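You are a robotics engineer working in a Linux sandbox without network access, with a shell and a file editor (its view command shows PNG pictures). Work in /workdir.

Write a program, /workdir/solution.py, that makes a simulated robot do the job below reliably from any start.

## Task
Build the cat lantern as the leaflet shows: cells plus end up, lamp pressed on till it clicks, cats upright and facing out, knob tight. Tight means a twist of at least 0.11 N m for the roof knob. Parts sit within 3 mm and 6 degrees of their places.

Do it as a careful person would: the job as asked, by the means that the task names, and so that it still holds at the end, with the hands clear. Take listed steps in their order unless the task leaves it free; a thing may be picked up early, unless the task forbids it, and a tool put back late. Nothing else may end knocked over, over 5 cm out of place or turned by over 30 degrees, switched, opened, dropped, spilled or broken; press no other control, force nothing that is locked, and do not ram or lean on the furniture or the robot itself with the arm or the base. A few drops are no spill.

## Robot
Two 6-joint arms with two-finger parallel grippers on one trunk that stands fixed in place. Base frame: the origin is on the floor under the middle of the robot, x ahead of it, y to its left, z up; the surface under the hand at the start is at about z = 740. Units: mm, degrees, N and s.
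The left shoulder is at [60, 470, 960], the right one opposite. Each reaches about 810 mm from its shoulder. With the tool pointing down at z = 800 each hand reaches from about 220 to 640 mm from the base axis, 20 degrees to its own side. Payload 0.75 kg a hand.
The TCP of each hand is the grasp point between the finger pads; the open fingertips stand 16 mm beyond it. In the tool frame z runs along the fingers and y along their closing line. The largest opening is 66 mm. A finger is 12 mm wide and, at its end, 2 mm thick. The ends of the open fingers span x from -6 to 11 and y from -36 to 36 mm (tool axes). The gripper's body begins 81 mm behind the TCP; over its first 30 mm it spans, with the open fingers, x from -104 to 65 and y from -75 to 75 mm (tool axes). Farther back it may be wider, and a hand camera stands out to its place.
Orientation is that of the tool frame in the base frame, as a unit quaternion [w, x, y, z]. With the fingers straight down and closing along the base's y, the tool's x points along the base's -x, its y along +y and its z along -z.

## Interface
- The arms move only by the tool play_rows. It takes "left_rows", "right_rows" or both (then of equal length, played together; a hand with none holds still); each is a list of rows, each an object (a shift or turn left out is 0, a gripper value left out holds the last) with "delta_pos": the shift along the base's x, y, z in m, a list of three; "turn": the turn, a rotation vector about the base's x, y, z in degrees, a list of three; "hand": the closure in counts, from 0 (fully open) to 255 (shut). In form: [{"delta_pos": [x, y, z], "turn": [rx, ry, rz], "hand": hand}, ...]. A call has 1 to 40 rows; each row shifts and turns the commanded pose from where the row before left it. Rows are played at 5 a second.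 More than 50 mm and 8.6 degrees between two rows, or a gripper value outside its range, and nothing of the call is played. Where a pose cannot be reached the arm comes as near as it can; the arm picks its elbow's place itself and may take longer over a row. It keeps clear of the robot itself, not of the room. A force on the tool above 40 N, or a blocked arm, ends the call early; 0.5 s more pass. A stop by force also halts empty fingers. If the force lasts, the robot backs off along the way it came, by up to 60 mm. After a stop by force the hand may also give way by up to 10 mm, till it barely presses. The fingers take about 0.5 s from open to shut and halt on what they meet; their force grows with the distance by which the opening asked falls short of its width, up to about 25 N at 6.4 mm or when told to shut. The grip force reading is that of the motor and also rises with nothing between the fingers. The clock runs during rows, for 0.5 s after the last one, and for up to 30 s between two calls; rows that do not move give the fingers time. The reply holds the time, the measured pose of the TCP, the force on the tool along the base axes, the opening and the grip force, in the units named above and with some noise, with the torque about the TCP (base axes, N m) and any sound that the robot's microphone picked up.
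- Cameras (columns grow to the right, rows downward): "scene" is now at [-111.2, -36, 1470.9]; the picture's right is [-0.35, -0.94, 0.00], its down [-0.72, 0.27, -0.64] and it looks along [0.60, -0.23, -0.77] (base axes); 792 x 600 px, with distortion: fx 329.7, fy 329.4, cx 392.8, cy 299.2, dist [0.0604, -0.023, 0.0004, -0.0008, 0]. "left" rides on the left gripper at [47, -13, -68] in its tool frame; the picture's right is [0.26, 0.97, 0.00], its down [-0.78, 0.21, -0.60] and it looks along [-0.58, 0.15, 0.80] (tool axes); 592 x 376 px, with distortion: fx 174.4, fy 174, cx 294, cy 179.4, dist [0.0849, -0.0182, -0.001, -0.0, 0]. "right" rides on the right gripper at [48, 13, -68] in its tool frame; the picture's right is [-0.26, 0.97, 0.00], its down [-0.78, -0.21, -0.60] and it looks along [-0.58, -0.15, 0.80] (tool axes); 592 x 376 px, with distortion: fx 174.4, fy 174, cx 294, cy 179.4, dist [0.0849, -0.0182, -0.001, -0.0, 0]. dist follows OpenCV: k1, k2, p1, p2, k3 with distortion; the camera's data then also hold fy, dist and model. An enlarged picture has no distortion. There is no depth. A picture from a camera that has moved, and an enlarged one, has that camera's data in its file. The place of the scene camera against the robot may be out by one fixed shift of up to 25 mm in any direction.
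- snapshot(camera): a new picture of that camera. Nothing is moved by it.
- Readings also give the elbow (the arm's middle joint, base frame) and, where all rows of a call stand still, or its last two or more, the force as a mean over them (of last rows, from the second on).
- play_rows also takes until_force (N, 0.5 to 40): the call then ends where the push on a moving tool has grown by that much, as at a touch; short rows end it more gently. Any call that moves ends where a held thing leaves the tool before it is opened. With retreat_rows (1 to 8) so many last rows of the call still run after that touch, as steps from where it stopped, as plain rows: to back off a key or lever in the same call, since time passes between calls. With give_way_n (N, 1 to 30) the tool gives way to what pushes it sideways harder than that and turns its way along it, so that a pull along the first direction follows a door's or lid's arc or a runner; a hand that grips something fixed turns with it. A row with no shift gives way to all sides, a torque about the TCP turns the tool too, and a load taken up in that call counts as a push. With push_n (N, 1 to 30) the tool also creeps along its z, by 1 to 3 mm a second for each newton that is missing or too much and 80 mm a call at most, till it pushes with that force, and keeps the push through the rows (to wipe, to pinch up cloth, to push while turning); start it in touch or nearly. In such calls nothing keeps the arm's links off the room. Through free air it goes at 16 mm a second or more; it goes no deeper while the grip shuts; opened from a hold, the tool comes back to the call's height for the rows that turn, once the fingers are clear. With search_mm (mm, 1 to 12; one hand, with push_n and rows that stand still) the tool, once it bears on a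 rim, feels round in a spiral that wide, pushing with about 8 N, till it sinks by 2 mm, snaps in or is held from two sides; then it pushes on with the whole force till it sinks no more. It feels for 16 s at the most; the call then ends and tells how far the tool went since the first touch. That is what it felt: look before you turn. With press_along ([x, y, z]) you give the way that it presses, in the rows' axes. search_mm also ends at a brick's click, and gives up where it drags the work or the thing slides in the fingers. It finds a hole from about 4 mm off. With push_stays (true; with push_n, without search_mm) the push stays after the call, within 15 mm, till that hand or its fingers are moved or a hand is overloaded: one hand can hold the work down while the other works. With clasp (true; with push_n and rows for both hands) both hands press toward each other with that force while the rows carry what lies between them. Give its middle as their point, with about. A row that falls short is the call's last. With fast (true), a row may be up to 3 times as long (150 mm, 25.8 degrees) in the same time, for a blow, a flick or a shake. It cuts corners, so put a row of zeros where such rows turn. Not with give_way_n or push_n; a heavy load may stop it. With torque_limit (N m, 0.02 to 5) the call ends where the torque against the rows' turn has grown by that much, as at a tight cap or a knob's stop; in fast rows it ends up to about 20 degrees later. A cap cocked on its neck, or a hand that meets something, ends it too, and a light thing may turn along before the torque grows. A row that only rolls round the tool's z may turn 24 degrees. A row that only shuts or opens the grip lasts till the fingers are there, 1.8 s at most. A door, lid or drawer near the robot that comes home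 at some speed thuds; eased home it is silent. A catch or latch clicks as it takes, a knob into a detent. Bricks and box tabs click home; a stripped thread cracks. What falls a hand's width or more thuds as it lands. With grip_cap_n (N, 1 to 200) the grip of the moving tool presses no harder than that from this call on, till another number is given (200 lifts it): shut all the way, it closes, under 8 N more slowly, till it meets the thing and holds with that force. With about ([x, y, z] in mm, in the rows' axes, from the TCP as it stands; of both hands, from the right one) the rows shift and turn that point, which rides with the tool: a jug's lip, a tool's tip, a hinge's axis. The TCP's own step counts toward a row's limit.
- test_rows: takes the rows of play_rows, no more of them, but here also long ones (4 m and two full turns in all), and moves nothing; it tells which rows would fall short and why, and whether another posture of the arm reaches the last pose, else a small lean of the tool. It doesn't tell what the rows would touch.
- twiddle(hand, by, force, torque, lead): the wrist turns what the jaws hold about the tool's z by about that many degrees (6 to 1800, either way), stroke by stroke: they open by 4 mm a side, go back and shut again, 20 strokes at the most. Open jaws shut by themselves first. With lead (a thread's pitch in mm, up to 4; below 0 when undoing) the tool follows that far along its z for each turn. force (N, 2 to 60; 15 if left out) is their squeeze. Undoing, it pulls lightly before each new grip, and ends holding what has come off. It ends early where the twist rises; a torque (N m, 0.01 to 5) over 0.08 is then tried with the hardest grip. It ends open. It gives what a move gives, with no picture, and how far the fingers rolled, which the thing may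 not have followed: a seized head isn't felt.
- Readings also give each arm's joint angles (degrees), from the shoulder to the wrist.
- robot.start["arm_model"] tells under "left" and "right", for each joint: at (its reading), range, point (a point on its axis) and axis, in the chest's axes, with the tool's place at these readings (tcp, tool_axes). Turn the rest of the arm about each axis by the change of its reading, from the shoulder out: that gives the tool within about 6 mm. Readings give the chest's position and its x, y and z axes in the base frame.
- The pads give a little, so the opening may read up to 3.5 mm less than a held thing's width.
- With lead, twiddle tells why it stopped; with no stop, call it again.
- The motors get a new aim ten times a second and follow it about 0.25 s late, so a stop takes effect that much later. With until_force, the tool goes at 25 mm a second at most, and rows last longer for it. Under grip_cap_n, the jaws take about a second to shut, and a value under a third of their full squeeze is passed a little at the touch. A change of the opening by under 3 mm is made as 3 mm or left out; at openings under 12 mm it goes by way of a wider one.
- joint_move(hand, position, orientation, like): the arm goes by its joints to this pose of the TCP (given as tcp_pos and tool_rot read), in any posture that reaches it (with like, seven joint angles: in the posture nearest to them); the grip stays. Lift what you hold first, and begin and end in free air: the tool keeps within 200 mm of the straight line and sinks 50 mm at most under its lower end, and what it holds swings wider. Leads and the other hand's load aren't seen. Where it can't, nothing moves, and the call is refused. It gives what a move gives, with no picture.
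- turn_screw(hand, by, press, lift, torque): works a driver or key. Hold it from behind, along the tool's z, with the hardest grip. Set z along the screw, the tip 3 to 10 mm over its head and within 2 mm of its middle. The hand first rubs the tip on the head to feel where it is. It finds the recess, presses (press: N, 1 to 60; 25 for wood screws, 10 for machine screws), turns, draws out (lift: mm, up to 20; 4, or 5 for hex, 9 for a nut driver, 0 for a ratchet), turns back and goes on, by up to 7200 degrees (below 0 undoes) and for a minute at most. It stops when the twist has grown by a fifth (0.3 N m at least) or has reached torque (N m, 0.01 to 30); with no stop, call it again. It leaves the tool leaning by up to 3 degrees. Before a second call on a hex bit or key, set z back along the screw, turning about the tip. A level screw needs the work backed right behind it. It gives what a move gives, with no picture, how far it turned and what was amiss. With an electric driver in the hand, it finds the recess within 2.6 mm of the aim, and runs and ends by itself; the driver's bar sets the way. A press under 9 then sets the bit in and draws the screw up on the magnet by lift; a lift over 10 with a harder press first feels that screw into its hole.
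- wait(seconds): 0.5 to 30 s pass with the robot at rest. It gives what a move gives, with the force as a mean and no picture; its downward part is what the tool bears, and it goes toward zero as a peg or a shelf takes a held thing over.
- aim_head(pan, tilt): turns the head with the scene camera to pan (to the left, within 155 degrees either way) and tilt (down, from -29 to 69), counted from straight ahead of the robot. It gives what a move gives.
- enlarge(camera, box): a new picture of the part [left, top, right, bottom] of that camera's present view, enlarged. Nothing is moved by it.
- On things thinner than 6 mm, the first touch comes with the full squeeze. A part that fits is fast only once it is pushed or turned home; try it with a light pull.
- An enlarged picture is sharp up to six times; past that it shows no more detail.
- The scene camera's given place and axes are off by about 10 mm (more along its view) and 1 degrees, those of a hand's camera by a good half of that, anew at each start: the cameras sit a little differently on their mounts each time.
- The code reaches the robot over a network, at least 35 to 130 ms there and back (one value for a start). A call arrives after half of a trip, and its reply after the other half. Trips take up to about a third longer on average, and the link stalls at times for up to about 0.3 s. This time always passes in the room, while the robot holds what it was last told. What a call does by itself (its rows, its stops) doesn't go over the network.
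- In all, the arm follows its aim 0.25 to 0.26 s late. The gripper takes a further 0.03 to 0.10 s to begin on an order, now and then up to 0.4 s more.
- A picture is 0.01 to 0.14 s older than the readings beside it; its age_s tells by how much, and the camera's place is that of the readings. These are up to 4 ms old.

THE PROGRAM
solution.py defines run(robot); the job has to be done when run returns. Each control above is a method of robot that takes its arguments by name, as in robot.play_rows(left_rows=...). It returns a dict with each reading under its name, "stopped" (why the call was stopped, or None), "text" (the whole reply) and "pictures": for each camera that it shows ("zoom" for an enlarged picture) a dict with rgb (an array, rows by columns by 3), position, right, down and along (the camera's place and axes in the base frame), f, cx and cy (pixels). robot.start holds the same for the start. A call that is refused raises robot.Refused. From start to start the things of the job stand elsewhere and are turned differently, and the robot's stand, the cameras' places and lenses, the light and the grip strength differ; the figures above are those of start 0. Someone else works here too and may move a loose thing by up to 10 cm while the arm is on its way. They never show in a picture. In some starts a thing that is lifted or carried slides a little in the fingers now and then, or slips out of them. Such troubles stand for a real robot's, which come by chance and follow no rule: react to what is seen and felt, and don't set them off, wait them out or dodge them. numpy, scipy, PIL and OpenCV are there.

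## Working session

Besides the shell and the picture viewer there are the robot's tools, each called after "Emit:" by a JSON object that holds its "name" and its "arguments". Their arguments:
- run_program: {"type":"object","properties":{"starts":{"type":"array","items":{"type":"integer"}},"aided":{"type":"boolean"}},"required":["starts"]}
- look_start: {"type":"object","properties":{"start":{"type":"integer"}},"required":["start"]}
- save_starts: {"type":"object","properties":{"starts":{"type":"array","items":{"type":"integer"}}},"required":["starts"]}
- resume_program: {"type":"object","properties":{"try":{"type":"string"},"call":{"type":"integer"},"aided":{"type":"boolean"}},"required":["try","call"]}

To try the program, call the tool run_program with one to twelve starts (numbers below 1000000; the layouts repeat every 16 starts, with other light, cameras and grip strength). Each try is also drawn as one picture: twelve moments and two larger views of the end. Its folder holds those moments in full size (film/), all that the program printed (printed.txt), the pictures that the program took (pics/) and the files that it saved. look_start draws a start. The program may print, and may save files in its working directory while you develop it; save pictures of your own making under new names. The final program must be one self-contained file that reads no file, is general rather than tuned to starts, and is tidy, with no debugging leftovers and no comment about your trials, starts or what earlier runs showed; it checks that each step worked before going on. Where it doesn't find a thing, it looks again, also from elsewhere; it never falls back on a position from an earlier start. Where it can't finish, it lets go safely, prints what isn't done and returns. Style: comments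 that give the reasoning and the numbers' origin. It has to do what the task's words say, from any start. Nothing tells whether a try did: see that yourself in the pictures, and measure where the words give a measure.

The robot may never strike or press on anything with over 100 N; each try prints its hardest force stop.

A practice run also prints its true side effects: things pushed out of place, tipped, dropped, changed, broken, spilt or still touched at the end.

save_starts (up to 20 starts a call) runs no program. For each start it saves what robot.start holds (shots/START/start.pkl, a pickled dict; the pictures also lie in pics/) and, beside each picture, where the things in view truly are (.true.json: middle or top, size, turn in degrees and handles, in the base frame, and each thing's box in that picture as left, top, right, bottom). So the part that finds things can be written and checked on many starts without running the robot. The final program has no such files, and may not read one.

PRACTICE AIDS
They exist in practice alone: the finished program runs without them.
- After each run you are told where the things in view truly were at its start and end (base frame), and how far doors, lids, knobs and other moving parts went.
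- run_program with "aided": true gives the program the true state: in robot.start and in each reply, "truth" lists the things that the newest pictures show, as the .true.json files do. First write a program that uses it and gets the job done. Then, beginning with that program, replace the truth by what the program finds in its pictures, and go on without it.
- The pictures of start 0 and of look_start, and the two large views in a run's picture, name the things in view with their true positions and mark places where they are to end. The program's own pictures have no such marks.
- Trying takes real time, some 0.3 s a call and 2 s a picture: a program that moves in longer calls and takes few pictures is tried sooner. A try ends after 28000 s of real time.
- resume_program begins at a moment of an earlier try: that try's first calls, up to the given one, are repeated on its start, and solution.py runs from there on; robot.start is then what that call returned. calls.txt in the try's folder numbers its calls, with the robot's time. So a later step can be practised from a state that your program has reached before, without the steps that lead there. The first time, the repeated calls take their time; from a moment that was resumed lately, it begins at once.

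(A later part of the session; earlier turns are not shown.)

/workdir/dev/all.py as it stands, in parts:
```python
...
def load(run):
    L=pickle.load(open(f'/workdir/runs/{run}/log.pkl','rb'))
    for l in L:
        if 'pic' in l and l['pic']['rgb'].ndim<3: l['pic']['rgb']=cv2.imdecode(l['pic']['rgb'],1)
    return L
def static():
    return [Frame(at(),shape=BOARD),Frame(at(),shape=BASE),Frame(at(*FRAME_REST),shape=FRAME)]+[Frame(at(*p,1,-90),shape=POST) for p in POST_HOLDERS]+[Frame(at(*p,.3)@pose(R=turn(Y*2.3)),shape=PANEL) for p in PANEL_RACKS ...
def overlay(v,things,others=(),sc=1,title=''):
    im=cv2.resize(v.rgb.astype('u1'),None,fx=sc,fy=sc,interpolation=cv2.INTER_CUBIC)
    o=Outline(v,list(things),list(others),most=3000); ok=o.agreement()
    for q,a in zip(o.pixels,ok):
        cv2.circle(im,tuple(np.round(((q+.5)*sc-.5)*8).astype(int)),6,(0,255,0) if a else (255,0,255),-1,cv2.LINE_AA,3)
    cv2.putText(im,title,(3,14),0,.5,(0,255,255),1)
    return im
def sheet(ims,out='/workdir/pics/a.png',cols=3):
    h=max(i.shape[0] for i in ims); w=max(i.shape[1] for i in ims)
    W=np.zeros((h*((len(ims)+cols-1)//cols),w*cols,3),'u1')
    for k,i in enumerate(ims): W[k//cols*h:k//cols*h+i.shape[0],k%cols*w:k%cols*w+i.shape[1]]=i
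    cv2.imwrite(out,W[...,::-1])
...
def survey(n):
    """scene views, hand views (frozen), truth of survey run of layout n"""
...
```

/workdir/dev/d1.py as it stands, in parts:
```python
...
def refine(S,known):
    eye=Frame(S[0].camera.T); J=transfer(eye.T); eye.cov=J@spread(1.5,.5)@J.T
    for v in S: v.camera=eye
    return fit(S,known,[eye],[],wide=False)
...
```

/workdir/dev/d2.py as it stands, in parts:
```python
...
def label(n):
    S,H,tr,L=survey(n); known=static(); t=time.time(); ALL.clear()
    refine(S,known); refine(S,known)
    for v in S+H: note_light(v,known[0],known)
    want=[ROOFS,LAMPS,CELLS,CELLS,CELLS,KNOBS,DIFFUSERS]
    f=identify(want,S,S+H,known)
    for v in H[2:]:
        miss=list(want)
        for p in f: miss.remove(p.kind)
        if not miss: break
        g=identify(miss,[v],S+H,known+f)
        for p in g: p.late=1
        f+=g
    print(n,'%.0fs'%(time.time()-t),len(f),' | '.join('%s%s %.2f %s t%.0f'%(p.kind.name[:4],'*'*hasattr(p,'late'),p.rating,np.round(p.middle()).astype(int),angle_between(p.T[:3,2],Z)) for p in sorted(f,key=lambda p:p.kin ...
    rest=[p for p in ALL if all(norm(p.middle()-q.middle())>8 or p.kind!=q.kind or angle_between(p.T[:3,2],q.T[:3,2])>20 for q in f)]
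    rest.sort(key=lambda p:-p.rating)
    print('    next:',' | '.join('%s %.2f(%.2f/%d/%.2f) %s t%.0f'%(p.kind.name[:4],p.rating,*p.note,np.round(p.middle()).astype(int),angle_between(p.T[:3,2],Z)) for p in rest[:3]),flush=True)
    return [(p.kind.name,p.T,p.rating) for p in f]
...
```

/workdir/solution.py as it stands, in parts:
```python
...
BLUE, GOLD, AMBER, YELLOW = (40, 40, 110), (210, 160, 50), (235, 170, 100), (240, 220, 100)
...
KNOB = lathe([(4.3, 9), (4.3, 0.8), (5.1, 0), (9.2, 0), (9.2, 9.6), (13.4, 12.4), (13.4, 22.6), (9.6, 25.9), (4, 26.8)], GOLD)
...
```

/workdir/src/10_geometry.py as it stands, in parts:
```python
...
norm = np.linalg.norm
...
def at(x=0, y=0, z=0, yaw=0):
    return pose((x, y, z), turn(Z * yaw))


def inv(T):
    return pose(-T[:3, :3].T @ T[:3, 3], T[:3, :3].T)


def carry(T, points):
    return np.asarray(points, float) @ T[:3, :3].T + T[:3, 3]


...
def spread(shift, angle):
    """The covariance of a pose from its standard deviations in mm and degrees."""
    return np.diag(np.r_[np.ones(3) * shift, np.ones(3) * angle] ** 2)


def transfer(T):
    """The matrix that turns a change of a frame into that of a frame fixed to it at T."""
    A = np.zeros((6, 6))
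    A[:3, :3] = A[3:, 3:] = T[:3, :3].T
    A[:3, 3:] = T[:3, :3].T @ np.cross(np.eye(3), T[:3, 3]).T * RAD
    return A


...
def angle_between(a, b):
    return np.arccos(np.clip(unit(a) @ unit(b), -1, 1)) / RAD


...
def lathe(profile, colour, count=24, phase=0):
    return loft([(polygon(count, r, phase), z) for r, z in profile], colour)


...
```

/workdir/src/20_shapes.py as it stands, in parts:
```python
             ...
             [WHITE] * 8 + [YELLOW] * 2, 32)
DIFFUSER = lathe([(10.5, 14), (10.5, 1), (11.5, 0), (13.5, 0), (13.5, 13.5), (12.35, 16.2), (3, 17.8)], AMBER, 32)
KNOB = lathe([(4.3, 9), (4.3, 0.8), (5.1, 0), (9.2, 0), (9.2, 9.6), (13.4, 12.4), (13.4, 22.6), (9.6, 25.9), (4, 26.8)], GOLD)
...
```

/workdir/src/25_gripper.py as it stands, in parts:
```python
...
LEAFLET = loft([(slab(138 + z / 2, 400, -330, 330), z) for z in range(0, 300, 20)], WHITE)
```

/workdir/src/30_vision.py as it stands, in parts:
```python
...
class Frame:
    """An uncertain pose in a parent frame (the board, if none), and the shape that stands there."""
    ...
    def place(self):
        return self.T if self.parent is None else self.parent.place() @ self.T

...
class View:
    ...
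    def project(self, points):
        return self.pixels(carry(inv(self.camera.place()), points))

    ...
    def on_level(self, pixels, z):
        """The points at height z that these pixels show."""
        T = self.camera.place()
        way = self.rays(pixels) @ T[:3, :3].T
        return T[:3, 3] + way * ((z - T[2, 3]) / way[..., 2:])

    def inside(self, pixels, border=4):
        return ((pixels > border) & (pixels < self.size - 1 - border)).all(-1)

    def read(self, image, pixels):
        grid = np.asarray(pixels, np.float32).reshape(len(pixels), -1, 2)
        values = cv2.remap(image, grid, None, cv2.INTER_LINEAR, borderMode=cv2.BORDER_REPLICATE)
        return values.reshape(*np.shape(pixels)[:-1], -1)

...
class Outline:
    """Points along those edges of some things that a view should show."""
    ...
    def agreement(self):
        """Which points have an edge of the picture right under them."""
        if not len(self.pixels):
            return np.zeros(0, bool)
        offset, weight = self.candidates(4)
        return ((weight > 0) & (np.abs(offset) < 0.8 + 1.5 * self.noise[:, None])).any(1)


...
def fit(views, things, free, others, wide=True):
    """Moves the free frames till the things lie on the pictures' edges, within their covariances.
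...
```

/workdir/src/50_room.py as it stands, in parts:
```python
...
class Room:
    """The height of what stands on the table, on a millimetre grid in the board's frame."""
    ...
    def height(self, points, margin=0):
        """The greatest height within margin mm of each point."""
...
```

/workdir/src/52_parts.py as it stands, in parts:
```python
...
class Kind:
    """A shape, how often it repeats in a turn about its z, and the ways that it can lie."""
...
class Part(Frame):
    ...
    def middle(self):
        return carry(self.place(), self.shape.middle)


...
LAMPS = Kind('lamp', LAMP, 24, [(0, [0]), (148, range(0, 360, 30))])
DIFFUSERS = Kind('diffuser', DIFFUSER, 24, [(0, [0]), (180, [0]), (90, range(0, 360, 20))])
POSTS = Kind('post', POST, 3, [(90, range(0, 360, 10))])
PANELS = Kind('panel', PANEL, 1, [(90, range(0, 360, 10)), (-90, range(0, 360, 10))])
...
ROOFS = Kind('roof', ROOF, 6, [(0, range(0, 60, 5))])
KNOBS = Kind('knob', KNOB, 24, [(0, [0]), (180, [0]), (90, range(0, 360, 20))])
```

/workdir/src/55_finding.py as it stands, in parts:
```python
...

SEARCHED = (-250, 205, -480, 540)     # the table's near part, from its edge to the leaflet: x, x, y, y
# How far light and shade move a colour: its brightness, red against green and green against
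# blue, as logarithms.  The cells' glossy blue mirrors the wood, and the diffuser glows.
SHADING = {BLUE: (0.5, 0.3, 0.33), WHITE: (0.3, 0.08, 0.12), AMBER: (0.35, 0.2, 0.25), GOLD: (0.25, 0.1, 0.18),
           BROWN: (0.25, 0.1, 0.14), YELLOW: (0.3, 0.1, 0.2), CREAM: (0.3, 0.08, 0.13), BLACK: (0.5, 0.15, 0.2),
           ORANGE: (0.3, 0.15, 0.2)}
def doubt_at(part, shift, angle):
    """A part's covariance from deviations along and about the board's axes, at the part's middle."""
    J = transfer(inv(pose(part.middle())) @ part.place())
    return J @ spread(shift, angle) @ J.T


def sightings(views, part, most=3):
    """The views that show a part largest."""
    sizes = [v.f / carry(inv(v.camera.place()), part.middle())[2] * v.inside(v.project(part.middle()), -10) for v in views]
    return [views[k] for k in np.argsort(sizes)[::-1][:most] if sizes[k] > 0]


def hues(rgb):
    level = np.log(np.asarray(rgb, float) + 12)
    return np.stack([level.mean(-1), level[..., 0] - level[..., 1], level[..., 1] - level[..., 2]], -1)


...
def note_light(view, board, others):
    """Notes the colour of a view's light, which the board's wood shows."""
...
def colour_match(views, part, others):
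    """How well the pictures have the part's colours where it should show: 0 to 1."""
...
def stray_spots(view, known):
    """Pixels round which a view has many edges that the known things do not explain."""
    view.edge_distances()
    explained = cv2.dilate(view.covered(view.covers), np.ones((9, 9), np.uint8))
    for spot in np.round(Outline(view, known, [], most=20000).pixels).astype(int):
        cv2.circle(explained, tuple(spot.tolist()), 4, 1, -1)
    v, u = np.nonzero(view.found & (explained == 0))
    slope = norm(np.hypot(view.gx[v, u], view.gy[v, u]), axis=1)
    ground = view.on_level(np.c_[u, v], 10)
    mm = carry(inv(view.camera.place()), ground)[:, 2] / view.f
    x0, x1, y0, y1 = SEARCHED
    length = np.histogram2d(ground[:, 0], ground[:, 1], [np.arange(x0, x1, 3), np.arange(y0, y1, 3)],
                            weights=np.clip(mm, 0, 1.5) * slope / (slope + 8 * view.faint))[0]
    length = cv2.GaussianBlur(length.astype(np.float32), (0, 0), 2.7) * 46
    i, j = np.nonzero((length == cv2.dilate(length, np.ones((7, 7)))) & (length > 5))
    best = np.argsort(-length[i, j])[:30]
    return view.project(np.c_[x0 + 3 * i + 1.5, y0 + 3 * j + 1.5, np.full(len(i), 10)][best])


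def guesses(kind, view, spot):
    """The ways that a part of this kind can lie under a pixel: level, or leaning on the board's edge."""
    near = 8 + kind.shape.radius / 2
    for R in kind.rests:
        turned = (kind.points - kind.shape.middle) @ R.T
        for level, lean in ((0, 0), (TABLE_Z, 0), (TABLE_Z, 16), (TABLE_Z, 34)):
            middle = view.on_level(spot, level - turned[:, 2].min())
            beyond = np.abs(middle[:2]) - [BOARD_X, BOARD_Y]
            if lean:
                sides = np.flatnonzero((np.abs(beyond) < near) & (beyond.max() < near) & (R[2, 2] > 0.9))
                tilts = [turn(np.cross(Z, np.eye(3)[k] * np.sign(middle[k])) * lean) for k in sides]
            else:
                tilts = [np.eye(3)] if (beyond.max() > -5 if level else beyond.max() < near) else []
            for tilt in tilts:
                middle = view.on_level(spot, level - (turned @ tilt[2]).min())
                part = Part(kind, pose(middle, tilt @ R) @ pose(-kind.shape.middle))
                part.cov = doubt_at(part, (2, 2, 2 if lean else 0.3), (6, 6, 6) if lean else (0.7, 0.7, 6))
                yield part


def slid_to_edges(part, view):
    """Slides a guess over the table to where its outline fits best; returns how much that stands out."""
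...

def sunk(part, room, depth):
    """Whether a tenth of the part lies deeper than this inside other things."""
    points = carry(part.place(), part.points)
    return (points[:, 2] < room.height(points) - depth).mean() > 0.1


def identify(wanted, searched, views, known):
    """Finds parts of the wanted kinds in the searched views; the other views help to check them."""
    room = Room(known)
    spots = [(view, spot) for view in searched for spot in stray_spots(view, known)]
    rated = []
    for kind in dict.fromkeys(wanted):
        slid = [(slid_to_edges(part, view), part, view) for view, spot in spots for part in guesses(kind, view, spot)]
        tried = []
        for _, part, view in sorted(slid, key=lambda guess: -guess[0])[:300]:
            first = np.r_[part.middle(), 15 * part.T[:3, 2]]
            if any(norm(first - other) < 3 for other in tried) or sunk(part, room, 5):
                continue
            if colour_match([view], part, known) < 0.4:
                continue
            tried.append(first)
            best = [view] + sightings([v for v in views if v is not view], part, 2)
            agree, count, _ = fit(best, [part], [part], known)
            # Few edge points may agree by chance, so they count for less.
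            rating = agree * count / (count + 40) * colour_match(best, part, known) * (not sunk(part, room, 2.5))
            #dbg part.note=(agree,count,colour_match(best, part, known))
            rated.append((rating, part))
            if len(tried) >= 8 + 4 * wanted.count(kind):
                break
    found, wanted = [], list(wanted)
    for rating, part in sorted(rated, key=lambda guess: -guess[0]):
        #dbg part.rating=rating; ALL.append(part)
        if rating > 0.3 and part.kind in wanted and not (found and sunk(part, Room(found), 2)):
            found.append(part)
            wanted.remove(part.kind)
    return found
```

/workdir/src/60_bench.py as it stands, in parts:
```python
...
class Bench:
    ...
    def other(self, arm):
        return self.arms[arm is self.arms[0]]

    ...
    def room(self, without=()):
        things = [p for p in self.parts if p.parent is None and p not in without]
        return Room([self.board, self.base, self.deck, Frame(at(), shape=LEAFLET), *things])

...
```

View /workdir/pics/a.png

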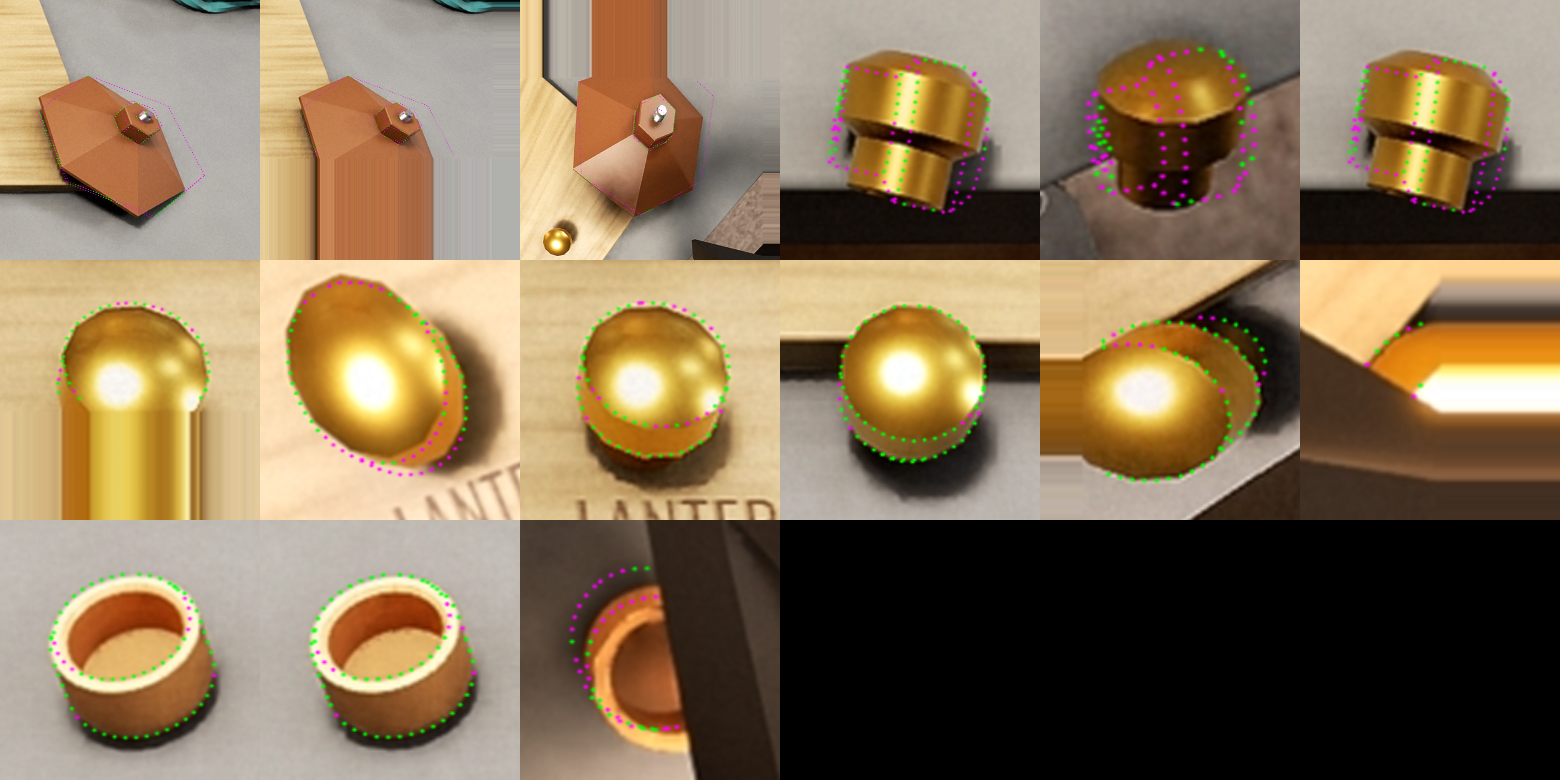

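```bash
cd /workdir/keep; for s in 16 20 29 26; do grep -h "survey\|cal " 0*_start$s/out.txt | sed 's/np.float64//; s/  */ /g' | cut -c1-130 | grep -v " cal " ; echo; done
```

```text
 39.5 #22 survey [-170. -40. 0.] ((0.8368200836820083), 478) [-0.97 -0.45 0.65 -0.08 0.35 -0.07]
 43.1 #24 survey [-100. -330. 0.] ((0.6222222222222222), 135) [ 0.37 -0.52 0.01 0.16 0.03 -0.04]
 82.6 #37 survey [ 45. 290. 20.] ((0.76), 675) [-0.32 -0.37 -0.18 -0.08 -0.01 0.07]
 85.4 #39 survey [ 45. 150. 20.] ((0.7135506003430532), 583) [-0.46 -0.67 0. -0.13 -0.1 -0.04]
 88.9 #41 survey [-130. 330. 0.] ((0.8043875685557587), 547) [-0.59 0.12 0.14 -0.11 -0.12 -0.12]
 92.1 #43 survey [-170. 140. 0.] ((0.7777777777777778), 297) [-0.13 0.08 0.51 -0.12 -0.05 0.04]
 95.9 #45 survey [ 40. 410. 0.] ((0.8343125734430082), 851) [-0.86 -0.35 -0.26 0.05 0.43 0.02]

 39.3 #22 survey [-170. -40. 0.] ((0.6403269754768393), 367) [-1.47 -0.06 0.63 0. 0.22 -0.03]
 42.9 #24 survey [-100. -330. 0.] ((0.7102473498233216), 283) [ 0.27 -0.09 0.35 0. -0.21 0.06]
 90.5 #39 survey [ 45. 290. 20.] ((0.8153446033810143), 769) [-0.02 -0.21 0.35 0.02 0.09 0.06]
 93.2 #41 survey [ 45. 150. 20.] ((0.7321899736147758), 758) [ 0.08 -0.52 -0.04 -0.03 0.03 0.08]
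 96.7 #43 survey [-130. 330. 0.] ((0.8640939597315436), 596) [-0.24 0.43 -0.13 0.03 0.12 0.01]
 99.8 #45 survey [-170. 140. 0.] ((0.7797101449275362), 345) [ 0.38 0.11 0.25 -0.03 -0.03 0.01]
 103.6 #47 survey [ 40. 410. 0.] ((0.8278560250391236), 639) [-1. -0.51 0.54 0.01 0.75 -0.08]

 37.2 #22 survey [-170. -40. 0.] ((0.737012987012987), 308) [-2.63 -0.52 0.54 -0. 0.36 -0.01]
 40.7 #24 survey [-100. -330. 0.] ((0.8133802816901409), 284) [ 0.02 -0.39 0.32 -0.09 -0.17 -0.05]
 88.7 #39 survey [ 45. 290. 20.] ((0.864516129032258), 620) [-0. -0.27 0.32 0.02 -0.04 0. ]
 91.4 #41 survey [ 45. 150. 20.] ((0.7439353099730458), 742) [ 0.29 -0.68 0.15 -0.11 -0. -0.06]
 94.8 #43 survey [-130. 330. 0.] ((0.9595238095238096), 420) [-0.52 -0.44 -0.3 -0.1 -0.14 0. ]
 97.7 #45 survey [-170. 140. 0.] ((0.9228650137741047), 363) [-1.43 0.55 0.18 -0.03 0.43 0.01]
 101.3 #47 survey [ 40. 410. 0.] ((0.8402130492676432), 751) [ 0.06 -0.23 0.62 -0.33 -0.09 -0.1 ]

 39.5 #22 survey [-170. -40. 0.] ((0.9415807560137457), 291) [-2.23 -0.71 0.81 -0.15 0.61 -0.02]
 43.1 #24 survey [-100. -330. 0.] ((0.6349809885931559), 263) [ 0.29 -0.31 0.31 0.05 -0.06 0.14]
 84.2 #37 survey [ 45. 290. 20.] ((0.8122270742358079), 687) [-0.33 -0.07 0.16 -0.08 0.07 -0.06]
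 87.0 #39 survey [ 45. 150. 20.] ((0.7561374795417348), 611) [-0.19 -0.3 0.09 -0.1 0.02 -0.05]
 90.5 #41 survey [-130. 330. 0.] ((0.8953068592057761), 554) [-0.01 0.24 0.28 0.27 0. 0.02]
 93.8 #43 survey [-170. 140. 0.] ((0.7638376383763837), 271) [ 0.86 -0.3 -0.01 0.15 0.1 0.06]
 98.2 #45 survey [ 40. 410. 0.] ((0.8340471092077087), 934) [-0.14 -0.72 0.37 -0.29 0.42 0.1 ]
```

```bash
cd /workdir && python - <<'E'
p='src/55_finding.py'; s=open(p).read()
s=s.replace("near = 8 + kind.shape.radius / 2","near = 6 + 0.8 * kind.shape.radius")
s=s.replace("""part.cov = doubt_at(part, (2, 2, 2 if lean else 0.3), (6, 6, 6) if lean else (0.7, 0.7, 6))""",
"""rocking = 6 if lean else 0.7 if abs(R[2, 2]) > 0.99 else 3
                part.cov = doubt_at(part, (2, 2, 2 if lean else 0.3), (rocking, rocking, 6))""")
s=s.replace('''def sunk(part, room, depth):
    """Whether a tenth of the part lies deeper than this inside other things."""
    points = carry(part.place(), part.points)
    return (points[:, 2] < room.height(points) - depth).mean() > 0.1
''','''def rests(part, room, slack):
    """Whether a part could lie there, give or take slack mm: inside nothing, and borne under its middle."""
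    points = carry(part.place(), part.points)
    if (points[:, 2] < room.height(points) - slack).mean() > 0.1:
        return False
    borne = points[points[:, 2] < room.height(points, 2) + slack, :2] - part.middle()[:2]
    return len(borne) > 0 and max(borne.min(0).max(), -borne.max(0).min()) < 3 + slack
''')
s=s.replace("or sunk(part, room, 5):","or not rests(part, room, 6):")
s=s.replace("(not sunk(part, room, 2.5))","rests(part, room, 2.5)")
s=s.replace("""    room = Room(known)
    spots""","""    room = Room(known + [Frame(at(), shape=LEAFLET)])
    spots""")
s=s.replace("if rating > 0.3 and part.kind in wanted and not (found and sunk(part, Room(found), 2)):","if rating > 0.45 and part.kind in wanted and not any(overlap(part, other) for other in found):")
s=s.replace('''def identify(''','''def overlap(part, other):
    gaps = cKDTree(carry(other.place(), other.points)).query(carry(part.place(), part.points))[0]
    return (gaps < 3).mean() > 0.1


def identify(''')
s=s.replace("(length > 5))\n    best = np.argsort(-length[i, j])[:30]","(length > 3))\n    best = np.argsort(-length[i, j])[:30]")
s=s.replace("SEARCHED = (-250, 205,","SEARCHED = (-250, 185,")
open(p,'w').write(s)
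p='src/52_parts.py'; s=open(p).read()
s=s.replace("[(0, [0]), (180, [0]), (90, range(0, 360, 20))])\n","[(0, [0]), (180, [0]), (90, range(0, 360, 20))])\n")
s=s.replace("KNOBS = Kind('knob', KNOB, 24, [(0, [0]), (180, [0]), (90, range(0, 360, 20))])","KNOBS = Kind('knob', KNOB, 24, [(0, [0]), (180, [0]), (90, range(0, 360, 20)), (71, range(0, 360, 20))])")
open(p,'w').write(s)
p='dev/d2.py'; s=open(p).read()
s=s.replace("    for v in S+H: note","""    for v in H:
        J=transfer(v.camera.T); v.camera.cov=spread(1,.25); fit([v],known,[v.camera],known)
    for v in S+H: note""")
open(p,'w').write(s)
E
cd dev; cat > d4.py <<'E'
from all import *
from d1 import refine
from scipy.optimize import minimize
# diffuser: inner floor depth and top from the upside-down one (1) and the lying one (3)
for n in(1,3):
  S,H,tr,L=survey(n); known=static(); refine(S,known); refine(S,known)
  for v in H: v.camera.cov=spread(1,.25); fit([v],known,[v.camera],known)
  T0=[T for k,T,a in pickle.load(open('lab%d.pkl'%n,'rb')) if k=='diffuser'][0]
  for floor in(13,14,15,16):
   for top in(16.8,17.8):
    p=Part(DIFFUSERS,T0); p.shape=lathe([(10.5, floor), (10.5, 1), (11.5, 0), (13.5, 0), (13.5, 13.5), (12.35, 16.2), (3, top)], AMBER, 32)
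    p.cov=doubt_at(p,(2,2,1.5),(3,3,3)); V=sightings(S,p,2)+sightings(H,p,2); r=fit(V,[p],[p],known); print(n,floor,top,'%.2f %d'%r[:2],p.T[:3,3],angle_between(p.T[:3,2],Z).round())
E
python d4.py
```

```text
1 13 16.8 0.79 419 [-40.3  419.42   4.13] 179.0
1 13 17.8 0.79 419 [-40.3  419.42   4.13] 179.0
1 14 16.8 0.80 420 [-40.32 419.42   4.26] 178.0
1 14 17.8 0.80 420 [-40.32 419.42   4.26] 178.0
1 15 16.8 0.74 417 [-40.3  419.42   4.19] 178.0
1 15 17.8 0.74 417 [-40.3  419.42   4.19] 178.0
1 16 16.8 0.73 417 [-40.29 419.43   4.06] 179.0
1 16 17.8 0.73 417 [-40.29 419.43   4.06] 179.0
3 13 16.8 0.74 155 [-202.79  -89.9    -0.7 ] 88.0
3 13 17.8 0.81 154 [-202.9   -89.89   -0.47] 88.0
3 14 16.8 0.75 155 [-202.8   -89.9    -0.68] 88.0
3 14 17.8 0.82 153 [-202.88  -89.87   -0.52] 88.0
3 15 16.8 0.75 154 [-202.8   -89.91   -0.69] 88.0
3 15 17.8 0.79 155 [-202.89  -89.84   -0.49] 88.0
3 16 16.8 0.76 153 [-202.79  -89.9    -0.71] 88.0
3 16 17.8 0.79 156 [-202.89  -89.82   -0.47] 88.0
```

```bash
cd /workdir && sed -i 's/DIFFUSER = lathe(\[(10.5, 14)/DIFFUSER = lathe([(10.5, 13.6)/' src/20_shapes.py; cd dev; export OMP_NUM_THREADS=1; (python d2.py 0 1 2 3 4 5 6 7 > d1a.txt 2>&1 &  python d2.py 8 9 10 11 12 13 14 15 > d1b.txt 2>&1; wait); cat d1a.txt d1b.txt | sed 's/  */ /g'
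```

```text
0 37s 7 cell 0.62 [-52 307 25] t0 | cell 0.59 [ 21 277 25] t0 | cell 0.57 [-128 338 25] t0 | diff 0.69 [-92 28 9] t1 | knob 0.72 [ -31 -131 13] t1 | lamp 0.62 [-141 253 8] t39 | roof 0.78 [-118 -290 29] t0
 next: knob 0.59(0.71/223/0.97) [ -26 -133 13] t69 | knob 0.58(0.70/229/0.97) [ -25 -134 13] t73 | knob 0.57(0.69/229/0.97) [ -26 -134 13] t73
1 37s 7 cell 0.70 [-32 214 25] t0 | cell 0.68 [-56 280 25] t0 | cell 0.58 [-132 396 -7] t90 | diff 0.54 [-40 420 -5] t179 | knob 0.55 [-146 121 1] t11 | lamp 0.74 [-85 185 10] t1 | roof 0.70 [-121 -161 28] t0
 next: diff 0.42(0.69/179/0.75) [-37 421 -5] t0 | lamp 0.40(0.47/332/0.95) [-93 183 12] t153 | lamp 0.40(0.48/309/0.95) [-94 186 12] t156
2 38s 7 cell 0.69 [-60 224 25] t0 | cell 0.68 [-49 303 25] t0 | cell 0.56 [-93 396 -8] t89 | diff 0.71 [-56 144 9] t1 | knob 0.65 [ -66 -106 13] t1 | lamp 0.68 [-104 37 10] t0 | roof 0.69 [ -44 -363 29] t0
 next: knob 0.55(0.68/173/1.00) [ -61 -107 13] t55 | knob 0.52(0.63/193/1.00) [ -62 -108 13] t58 | knob 0.50(0.62/203/0.97) [ -60 -108 13] t81
3 34s 7 cell 0.68 [-37 270 25] t0 | cell 0.63 [-105 344 25] t0 | cell 0.53 [-162 362 -7] t90 | diff 0.62 [-194 -91 0] t88 | knob 0.58 [-75 122 13] t1 | lamp 0.73 [-146 33 6] t29 | roof 0.73 [-106 -301 29] t0
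 next: lamp 0.62(0.71/337/0.97) [-140 33 -3] t150 | lamp 0.61(0.70/352/0.97) [-140 34 -3] t150 | lamp 0.60(0.70/345/0.97) [-140 33 -3] t150
4 56s 5 cell 0.68 [-112 190 25] t0 | cell 0.66 [-60 305 25] t0 | diff 0.73 [-101 270 9] t1 | lamp 0.71 [-142 5 7] t36 | roof 0.68 [ -46 -333 29] t0
 next: lamp 0.65(0.77/269/0.97) [-136 5 -2] t145 | lamp 0.64(0.76/273/0.97) [-136 5 -2] t145 | lamp 0.63(0.76/240/0.97) [-136 4 -2] t146
5 40s 7 cell 0.65 [-53 299 25] t0 | cell 0.51 [-143 350 11] t0 | cell* 0.69 [-123 31 25] t1 | diff 0.75 [ -45 -144 9] t1 | knob 0.63 [-93 -49 13] t0 | lamp 0.79 [-103 152 11] t1 | roof 0.61 [ 31 -341 29] t0
 next: knob 0.49(0.62/170/0.97) [-88 -52 13] t70 | diff 0.49(0.60/204/0.97) [ -50 -140 13] t86 | knob 0.49(0.64/168/0.95) [-88 -52 13] t70
6 40s 7 cell 0.70 [-42 323 25] t0 | cell 0.68 [-109 264 26] t0 | cell 0.65 [-114 378 11] t0 | diff 0.69 [-97 52 9] t0 | knob 0.65 [ 28 -279 13] t0 | lamp 0.76 [-85 185 10] t1 | roof 0.73 [-101 -326 29] t0
 next: knob 0.48(0.64/127/0.99) [ 31 -282 13] t66 | cell 0.48(0.59/261/0.94) [-123 373 25] t0 | lamp 0.46(0.53/331/0.97) [-91 184 12] t145
7 40s 7 cell 0.66 [-42 283 25] t0 | cell 0.58 [-161 170 -7] t90 | cell 0.56 [-115 378 11] t0 | diff 0.69 [-92 14 9] t1 | knob 0.66 [-118 -55 13] t0 | lamp 0.67 [-105 73 10] t1 | roof 0.61 [ -86 -189 28] t0
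 next: knob 0.49(0.61/203/0.96) [-114 -57 13] t58 | knob 0.46(0.57/206/0.96) [-114 -57 13] t62 | knob 0.45(0.57/203/0.96) [-114 -57 13] t59
8 35s 7 cell 0.65 [-67 314 25] t0 | cell 0.55 [-160 17 -7] t90 | cell 0.55 [-41 398 -7] t89 | diff 0.73 [ -92 -195 9] t1 | knob 0.72 [ -84 -259 14] t0 | lamp 0.71 [-100 213 10] t0 | roof 0.73 [-100 -385 26] t16
 next: diff 0.53(0.60/391/0.96) [ -94 -194 9] t179 | knob 0.43(0.52/219/0.97) [ -80 -262 13] t62 | knob 0.41(0.51/224/0.94) [ -79 -263 13] t72
9 43s 7 cell 0.68 [-72 235 25] t0 | cell 0.65 [-47 289 25] t0 | cell* 0.57 [-162 135 -7] t90 | diff 0.68 [-48 127 9] t1 | knob 0.70 [ -55 -133 13] t1 | lamp 0.67 [-142 364 7] t35 | roof 0.74 [-105 -289 29] t0
 next: lamp 0.56(0.69/247/0.95) [-136 364 -2] t144 | lamp 0.55(0.67/245/0.95) [-136 364 -2] t145 | lamp 0.54(0.66/250/0.95) [-136 364 -2] t145
10 44s 7 cell 0.68 [-106 239 25] t0 | cell 0.68 [-41 347 25] t0 | cell 0.61 [-103 91 25] t0 | diff* 0.48 [ 27 263 13] t95 | knob 0.69 [ -37 -146 13] t1 | lamp 0.69 [-143 344 7] t34 | roof 0.68 [ -54 -334 29] t0
 next: lamp 0.61(0.73/248/0.98) [-136 344 -2] t145 | lamp 0.60(0.72/253/0.98) [-136 344 -2] t145 | knob 0.55(0.68/234/0.96) [ -32 -148 13] t72
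11 47s 6 cell 0.55 [-161 179 -7] t90 | cell* 0.57 [133 261 25] t0 | diff 0.59 [-103 92 9] t1 | knob 0.69 [-132 -97 13] t0 | lamp 0.70 [-144 -22 6] t31 | roof 0.72 [ -45 -335 29] t0
 next: lamp 0.55(0.64/374/0.96) [-139 -22 -3] t149 | lamp 0.54(0.63/379/0.96) [-139 -22 -2] t147 | lamp 0.53(0.61/376/0.96) [-139 -22 -2] t146
12 36s 7 cell 0.61 [-43 283 25] t0 | cell 0.60 [ 18 365 25] t0 | cell 0.59 [-110 -41 25] t0 | diff 0.71 [ -26 -116 9] t1 | knob 0.68 [ -11 -270 14] t0 | lamp 0.70 [-105 89 10] t1 | roof 0.77 [-106 -330 30] t0
 next: diff 0.50(0.65/170/0.95) [ -32 -114 13] t85 | diff 0.48(0.55/362/0.95) [ -29 -115 9] t179 | knob 0.44(0.55/207/0.97) [ -7 -272 13] t63
13 48s 6 cell 0.69 [-66 188 25] t0 | cell 0.67 [-91 379 11] t0 | diff 0.65 [-112 -56 9] t0 | knob 0.64 [-100 18 13] t0 | lamp 0.79 [-59 115 10] t1 | roof 0.75 [-124 -225 29] t0
 next: cell 0.47(0.56/306/0.95) [-100 374 25] t1 | lamp 0.41(0.47/325/0.97) [-66 114 12] t149 | cell 0.41(0.50/206/0.98) [-82 384 -7] t90
14 42s 7 cell 0.66 [-128 241 25] t0 | cell 0.62 [-43 395 -7] t89 | cell 0.56 [-129 301 25] t0 | diff 0.72 [-120 -84 9] t1 | knob 0.63 [ -9 -264 14] t0 | lamp 0.75 [-134 182 11] t1 | roof 0.66 [-118 -313 29] t0
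 next: lamp 0.43(0.52/408/0.91) [-136 182 10] t23 | knob 0.40(0.50/186/0.98) [ -5 -268 13] t70 | knob 0.40(0.49/195/0.98) [ -6 -268 13] t64
15 38s 7 cell 0.69 [-72 91 25] t0 | cell 0.68 [-78 174 25] t0 | cell 0.64 [-34 324 25] t0 | diff 0.72 [ -17 -119 9] t1 | knob 0.62 [-111 19 13] t0 | lamp 0.73 [-122 -81 10] t1 | roof 0.73 [-111 -382 25] t14
 next: diff 0.48(0.63/162/0.96) [ -23 -117 13] t86 | diff 0.47(0.62/160/0.95) [ -23 -117 13] t86 | cell 0.46(0.59/211/0.94) [-69 177 7] t88
```

```bash
cd /workdir/dev; cat > d3.py <<'E'
from all import *
from d1 import refine
ims=[]
for n,kind,pos in((4,KNOBS,(-230,-90)),(10,DIFFUSERS,(-124,-19)),(10,DIFFUSERS,(27,263))):
    S,H,tr,L=survey(n); known=static(); refine(S,known); refine(S,known)
    for v in H: v.camera.cov=spread(1,.25); fit([v],known,[v.camera],known)
    for v in S+H: note_light(v,known[0],known)
    sp=[(v,s) for v in S+H for s in stray_spots(v,known) if norm(v.on_level(s,10)[:2]-pos)<kind.shape.radius+10]
    print(n,kind.name,[((S+H).index(v),np.round(v.on_level(s,10)[:2])) for v,s in sp])
    c=sorted([(slid_to_edges(p,v),p,v) for v,s in sp for p in guesses(kind,v,s)],key=lambda x:-x[0])
    for k,(sc,p,v) in enumerate(c[:4]):
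        m=p.middle(); cm=colour_match([v],p,known); su=rests(p,Room(known),6)
        best=[v]+sightings([w for w in S+H if w is not v],p,2)
        r=fit(best,[p],[p],known); print('  %.2f'%sc,(S+H).index(v),m,'t%.0f'%angle_between(p.T[:3,2],Z),'col %.2f'%cm,su,'%.2f %d'%r[:2],p.middle(),rests(p,Room(known),2.5),[round(float(Outline(w,[p],known).agreement().mean()),2) for w in best])
        if k<2:
            for w in (best+best)[:3]:
                im=overlay(w,[p],known,sc=2); c0=w.project(p.middle())*2; r=int(1.5*kind.shape.radius*w.f/carry(inv(w.camera.place()),p.middle())[2]*2)
                ims.append(cv2.resize(cv2.getRectSubPix(im,(2*r,2*r),tuple(map(float,c0))),(260,260)))
    if n==10 and pos[0]<0:
        for v in S:
            if v.inside(v.project(np.r_[pos,9])):
                im=v.rgb.astype('u1').copy(); im[v.found]=(255,0,0); ims.append(cv2.resize(cv2.getRectSubPix(im,(130,130),tuple(map(float,v.project(np.r_[pos,9])))),(260,260),interpolation=0)); print(v.faint)
sheet(ims,cols=6)
E
python d3.py
```

```text
4 knob [(1, array([-228.,  -85.])), (6, array([-222.,  -91.]))]
  0.42 1 [-220.7   -86.33   -0.94] t65 col 0.93 True 0.69 178 [-220.1   -86.16   -1.07] True [0.66, 0.8]
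  0.38 6 [-220.34  -85.72   -0.94] t64 col 0.64 True 0.68 174 [-220.01  -86.19   -1.11] True [0.89, 0.6]
  0.32 6 [-217.36  -85.26   -0.6 ] t0 col 0.66 True 0.34 131 [-218.05  -86.22   -0.58] True [0.48, 0.33]
  0.31 1 [-221.72  -87.12   -0.94] t69 col 0.88 True 0.23 162 [-222.46  -87.11   -1.  ] True [0.34, 0.18]
10 diffuser [(6, array([-128.,  -32.]))]
  0.71 6 [-125.11  -19.13    8.9 ] t0 col 0.96 True 0.87 164 [-125.17  -18.97    8.91] True [0.91, 0.89]
  0.63 6 [-120.71  -17.28   -1.8 ] t16 col 0.96 False 0.75 150 [-122.45  -19.38    4.24] False [0.81, 0.84]
  0.51 6 [-123.28  -18.26    0.78] t20 col 0.96 False 0.77 137 [-121.88  -18.95    4.33] False [0.8, 0.83]
  0.45 6 [-127.02  -19.81    8.9 ] t179 col 0.96 True 0.44 305 [-127.01  -18.86    8.72] True [0.4, 0.57]
2.0
10 diffuser [(2, array([ 16., 257.])), (5, array([ 19., 257.])), (10, array([ 18., 280.])), (12, array([  6., 259.])), (12, array([ 39., 272.]))]
  0.53 10 [ 34.27 283.    13.42] t88 col 0.99 True 0.16 139 [ 39.64 282.58  13.48] True [0.88, 0.11, 0.18]
  0.41 12 [ 46.48 264.56  13.42] t93 col 1.00 False 0.40 58 [ 45.52 259.54  13.41] False [0.42, 0.43, 0.5]
  0.39 12 [ -2.65 254.98  13.42] t89 col 0.91 False 0.38 63 [ -3.83 251.8   13.33] False [0.48, 0.31, 0.32]
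  0.39 12 [ 42.47 271.9   13.42] t97 col 1.00 False 0.40 68 [ 41.58 266.93  13.23] False [0.6, 0.15, 0.1]
```

View /workdir/pics/a.png

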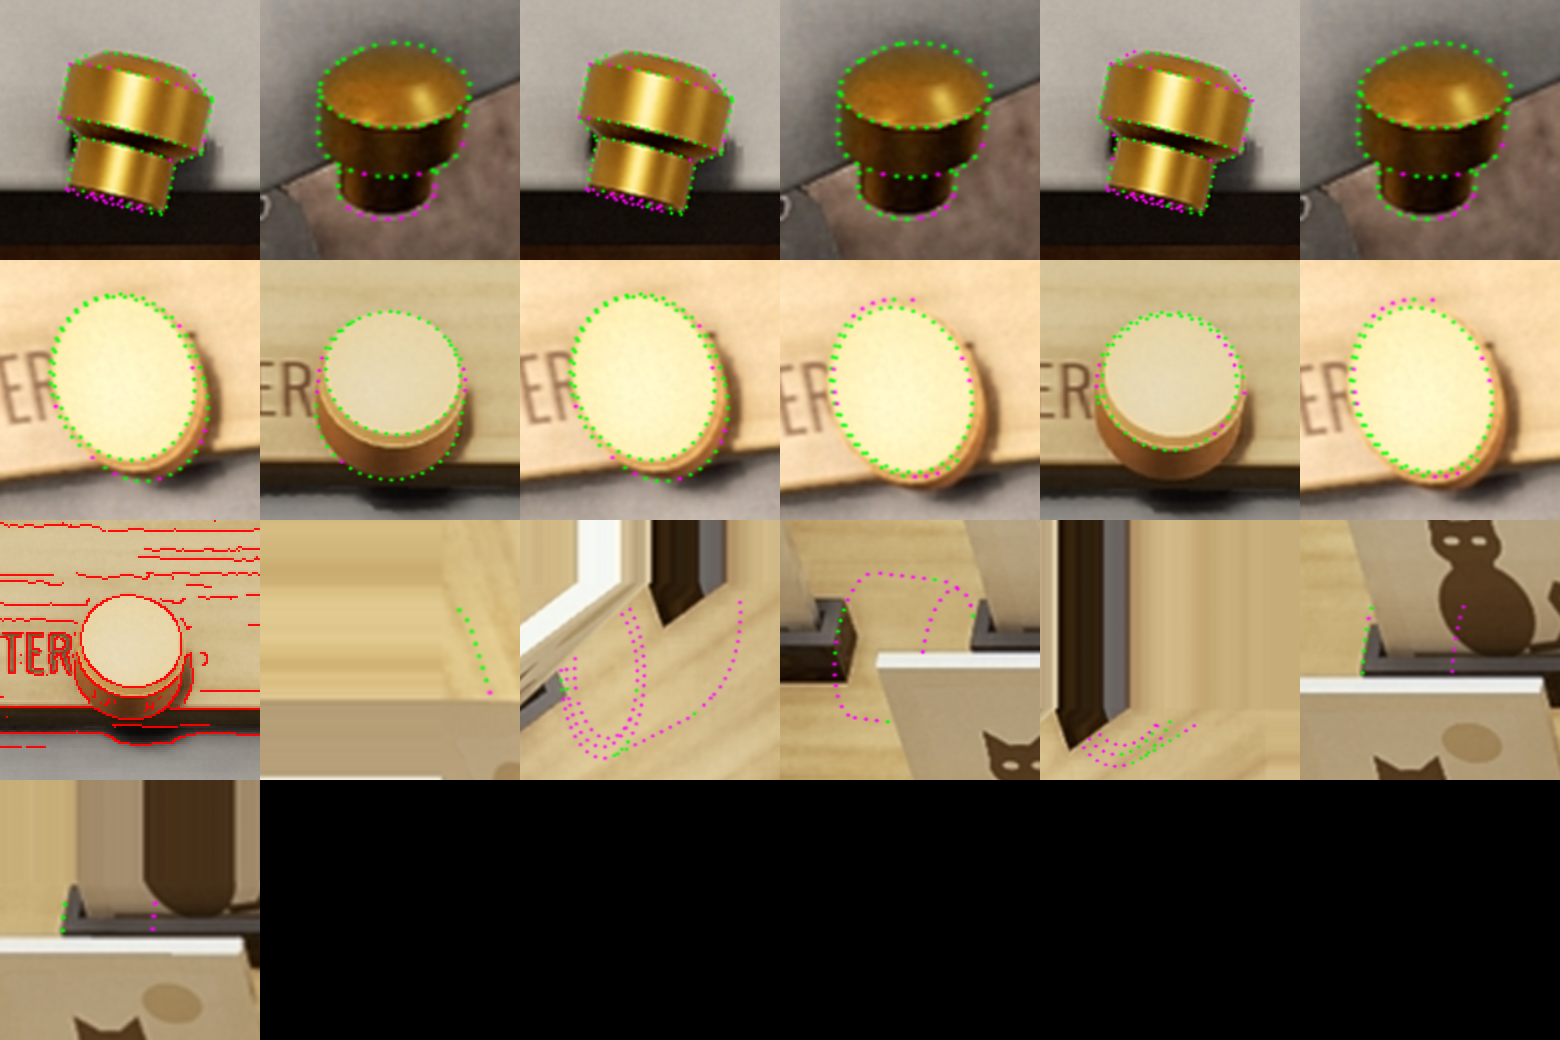

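```bash
cd /workdir && python - <<'E'
p='src/55_finding.py'; s=open(p).read()
a=s.index("    i, j = np.nonzero((length == cv2.dilate"); b=s.index("def guesses")
s=s[:a]+'''    spots = []
    while length.max() > 4 and len(spots) < 60:
        i, j = np.unravel_index(length.argmax(), length.shape)
        spots.append(view.project([x0 + 3 * i + 1.5, y0 + 3 * j + 1.5, 10]))
        cv2.circle(length, (int(j), int(i)), 6, 0, -1)
    return spots


def coloured(view, spot, kind):
    """Whether one of a kind's colours shows within 15 mm of a pixel."""
    grid = np.stack(np.meshgrid(*[np.arange(-15, 16, 2)] * 2, 0), -1).reshape(-1, 3)
    seen = hues(view.read(view.smooth, view.project(view.on_level(spot, 10) + grid))) - view.light
    return any((norm((seen - hues(colour)) / leeway, axis=1) < 1.7).mean() > 0.03
               for colour, leeway in SHADING.items() if (kind.shape.colours == colour).all(1).any())


'''+s[b:]
s=s.replace("GOLD: (0.25, 0.1, 0.18)","GOLD: (0.4, 0.12, 0.2)")
s=s.replace("""        slid = [(slid_to_edges(part, view), part, view) for view, spot in spots for part in guesses(kind, view, spot)]
""","""        slid = [(slid_to_edges(part, view), part, view) for view, spot in spots if coloured(view, spot, kind)
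                for part in guesses(kind, view, spot)]
""")
s=s.replace("""            # Few edge points may agree by chance, so they count for less.
            rating = agree * count / (count + 40) * colour_match(best, part, known) * rests(part, room, 2.5)
""","""            # Few edge points may agree by chance, so they count for less; and most parts stand upright.
            rating = (agree * count / (count + 40) * colour_match(best, part, known) * rests(part, room, 2.5)
                      * (1 if part.T[2, 2] > 0.7 else 0.95))
""")
s=s.replace("def identify(wanted, searched, views, known):","def identify(wanted, searched, views, known, least):").replace("rating > 0.45 and","rating > least and")
open(p,'w').write(s)
p='src/52_parts.py'; s=open(p).read()
s=s.replace("(71, range","(68, range")
open(p,'w').write(s)
p='dev/d2.py'; s=open(p).read()
s=s.replace("S+H,known)","S+H,known,.5)").replace("for v in H[2:]:","for v in H:").replace("known+f)","known+f,.5)")
open(p,'w').write(s)
E
cd dev; export OMP_NUM_THREADS=1; (python d2.py 0 1 2 3 4 5 6 7 > d1a.txt 2>&1 &  python d2.py 8 9 10 11 12 13 14 15 > d1b.txt 2>&1; wait); cat d1a.txt d1b.txt | sed 's/  */ /g' | grep -v next | sed 's/ t[01] / /g'
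```

```text
0 35s 7 cell 0.62 [-52 307 25] | cell 0.59 [ 21 277 25] | cell 0.57 [-128 338 25] | diff 0.70 [-92 28 9] | knob 0.73 [ -31 -131 13] | lamp 0.63 [-141 253 8] t39 | roof 0.78 [-118 -290 29] t0
1 38s 7 cell 0.70 [-32 214 25] | cell 0.68 [-56 280 25] | cell 0.56 [-132 396 -7] t90 | diff 0.51 [-40 420 -5] t179 | knob 0.60 [-146 121 1] t11 | lamp 0.74 [-85 185 10] | roof 0.70 [-121 -161 28] t0
2 41s 7 cell 0.69 [-60 224 25] | cell 0.68 [-49 303 25] | cell 0.54 [-93 396 -8] t89 | diff 0.72 [-56 144 9] | knob 0.65 [ -66 -106 13] | lamp 0.69 [-104 37 10] | roof 0.69 [ -44 -363 30] t0
3 36s 7 cell 0.68 [-37 270 25] | cell 0.63 [-105 344 25] | cell 0.50 [-162 362 -7] t90 | diff 0.59 [-194 -91 0] t88 | knob 0.59 [-75 122 13] | lamp 0.73 [-146 33 6] t29 | roof 0.73 [-107 -301 29] t0
4 60s 6 cell 0.69 [-112 190 25] | cell 0.66 [-60 305 25] | diff 0.73 [-101 270 9] | knob* 0.50 [-220 -86 -1] t65 | lamp 0.71 [-142 5 7] t36 | roof 0.68 [ -46 -333 29] t0
5 43s 7 cell 0.66 [-123 31 25] | cell 0.65 [-53 299 25] | cell 0.51 [-143 350 11] | diff 0.75 [ -45 -144 9] | knob 0.67 [-93 -49 13] | lamp 0.79 [-103 152 11] | roof 0.61 [ 31 -341 29] t0
6 42s 7 cell 0.68 [-109 264 26] | cell 0.66 [-114 378 11] | cell 0.66 [-42 323 25] | diff 0.69 [-97 52 9] | knob 0.64 [ 28 -279 13] | lamp 0.76 [-85 185 10] | roof 0.74 [-101 -326 29] t0
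7 41s 7 cell 0.66 [-42 283 25] | cell 0.57 [-115 378 11] | cell 0.55 [-161 170 -7] t90 | diff 0.69 [-92 14 9] | knob 0.63 [-118 -55 13] | lamp 0.68 [-105 73 10] | roof 0.62 [ -85 -190 27] t0
8 37s 7 cell 0.64 [-67 314 25] | cell 0.53 [-41 397 -7] t89 | cell 0.52 [-160 17 -7] t90 | diff 0.73 [ -92 -195 9] | knob 0.73 [ -84 -259 14] | lamp 0.70 [-100 213 10] | roof 0.73 [-100 -385 26] t16
9 40s 7 cell 0.68 [-72 235 25] | cell 0.65 [-47 289 25] | cell* 0.55 [-162 135 -8] t92 | diff 0.67 [-48 127 9] | knob 0.69 [ -55 -133 13] | lamp 0.67 [-142 364 7] t34 | roof 0.74 [-105 -289 29] t0
10 39s 7 cell 0.68 [-106 239 25] | cell 0.67 [-41 347 25] | cell 0.61 [-103 91 25] | diff 0.67 [-125 -19 9] | knob 0.69 [ -37 -146 13] | lamp 0.70 [-143 344 7] t34 | roof 0.68 [ -54 -334 29] t0
11 63s 6 cell* 0.57 [133 261 25] | cell* 0.54 [-161 179 -7] t90 | diff 0.59 [-103 92 9] | knob 0.68 [-132 -97 13] | lamp 0.71 [-144 -22 6] t31 | roof 0.72 [ -45 -335 29] t0
12 38s 7 cell 0.61 [-43 283 25] | cell 0.60 [ 18 365 25] | cell 0.59 [-110 -41 25] | diff 0.70 [ -26 -116 9] | knob 0.69 [ -11 -270 14] | lamp 0.70 [-105 89 10] | roof 0.77 [-106 -330 30] t0
13 50s 7 cell 0.69 [-66 188 25] | cell 0.67 [-91 379 11] | cell* 0.50 [133 262 25] | diff 0.65 [-112 -56 9] | knob 0.65 [-100 18 13] | lamp 0.77 [-59 115 10] | roof 0.75 [-124 -225 29] t0
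14 38s 7 cell 0.66 [-128 241 25] | cell 0.58 [-43 395 -7] t89 | cell 0.56 [-129 301 25] | diff 0.72 [-120 -84 9] | knob 0.64 [ -9 -264 14] | lamp 0.75 [-134 182 11] | roof 0.66 [-118 -313 29] t0
15 40s 7 cell 0.69 [-72 91 25] | cell 0.67 [-78 174 25] | cell 0.65 [-34 324 25] | diff 0.72 [ -17 -119 9] | knob 0.60 [-111 19 13] | lamp 0.73 [-122 -81 10] | roof 0.73 [-111 -382 25] t14
```

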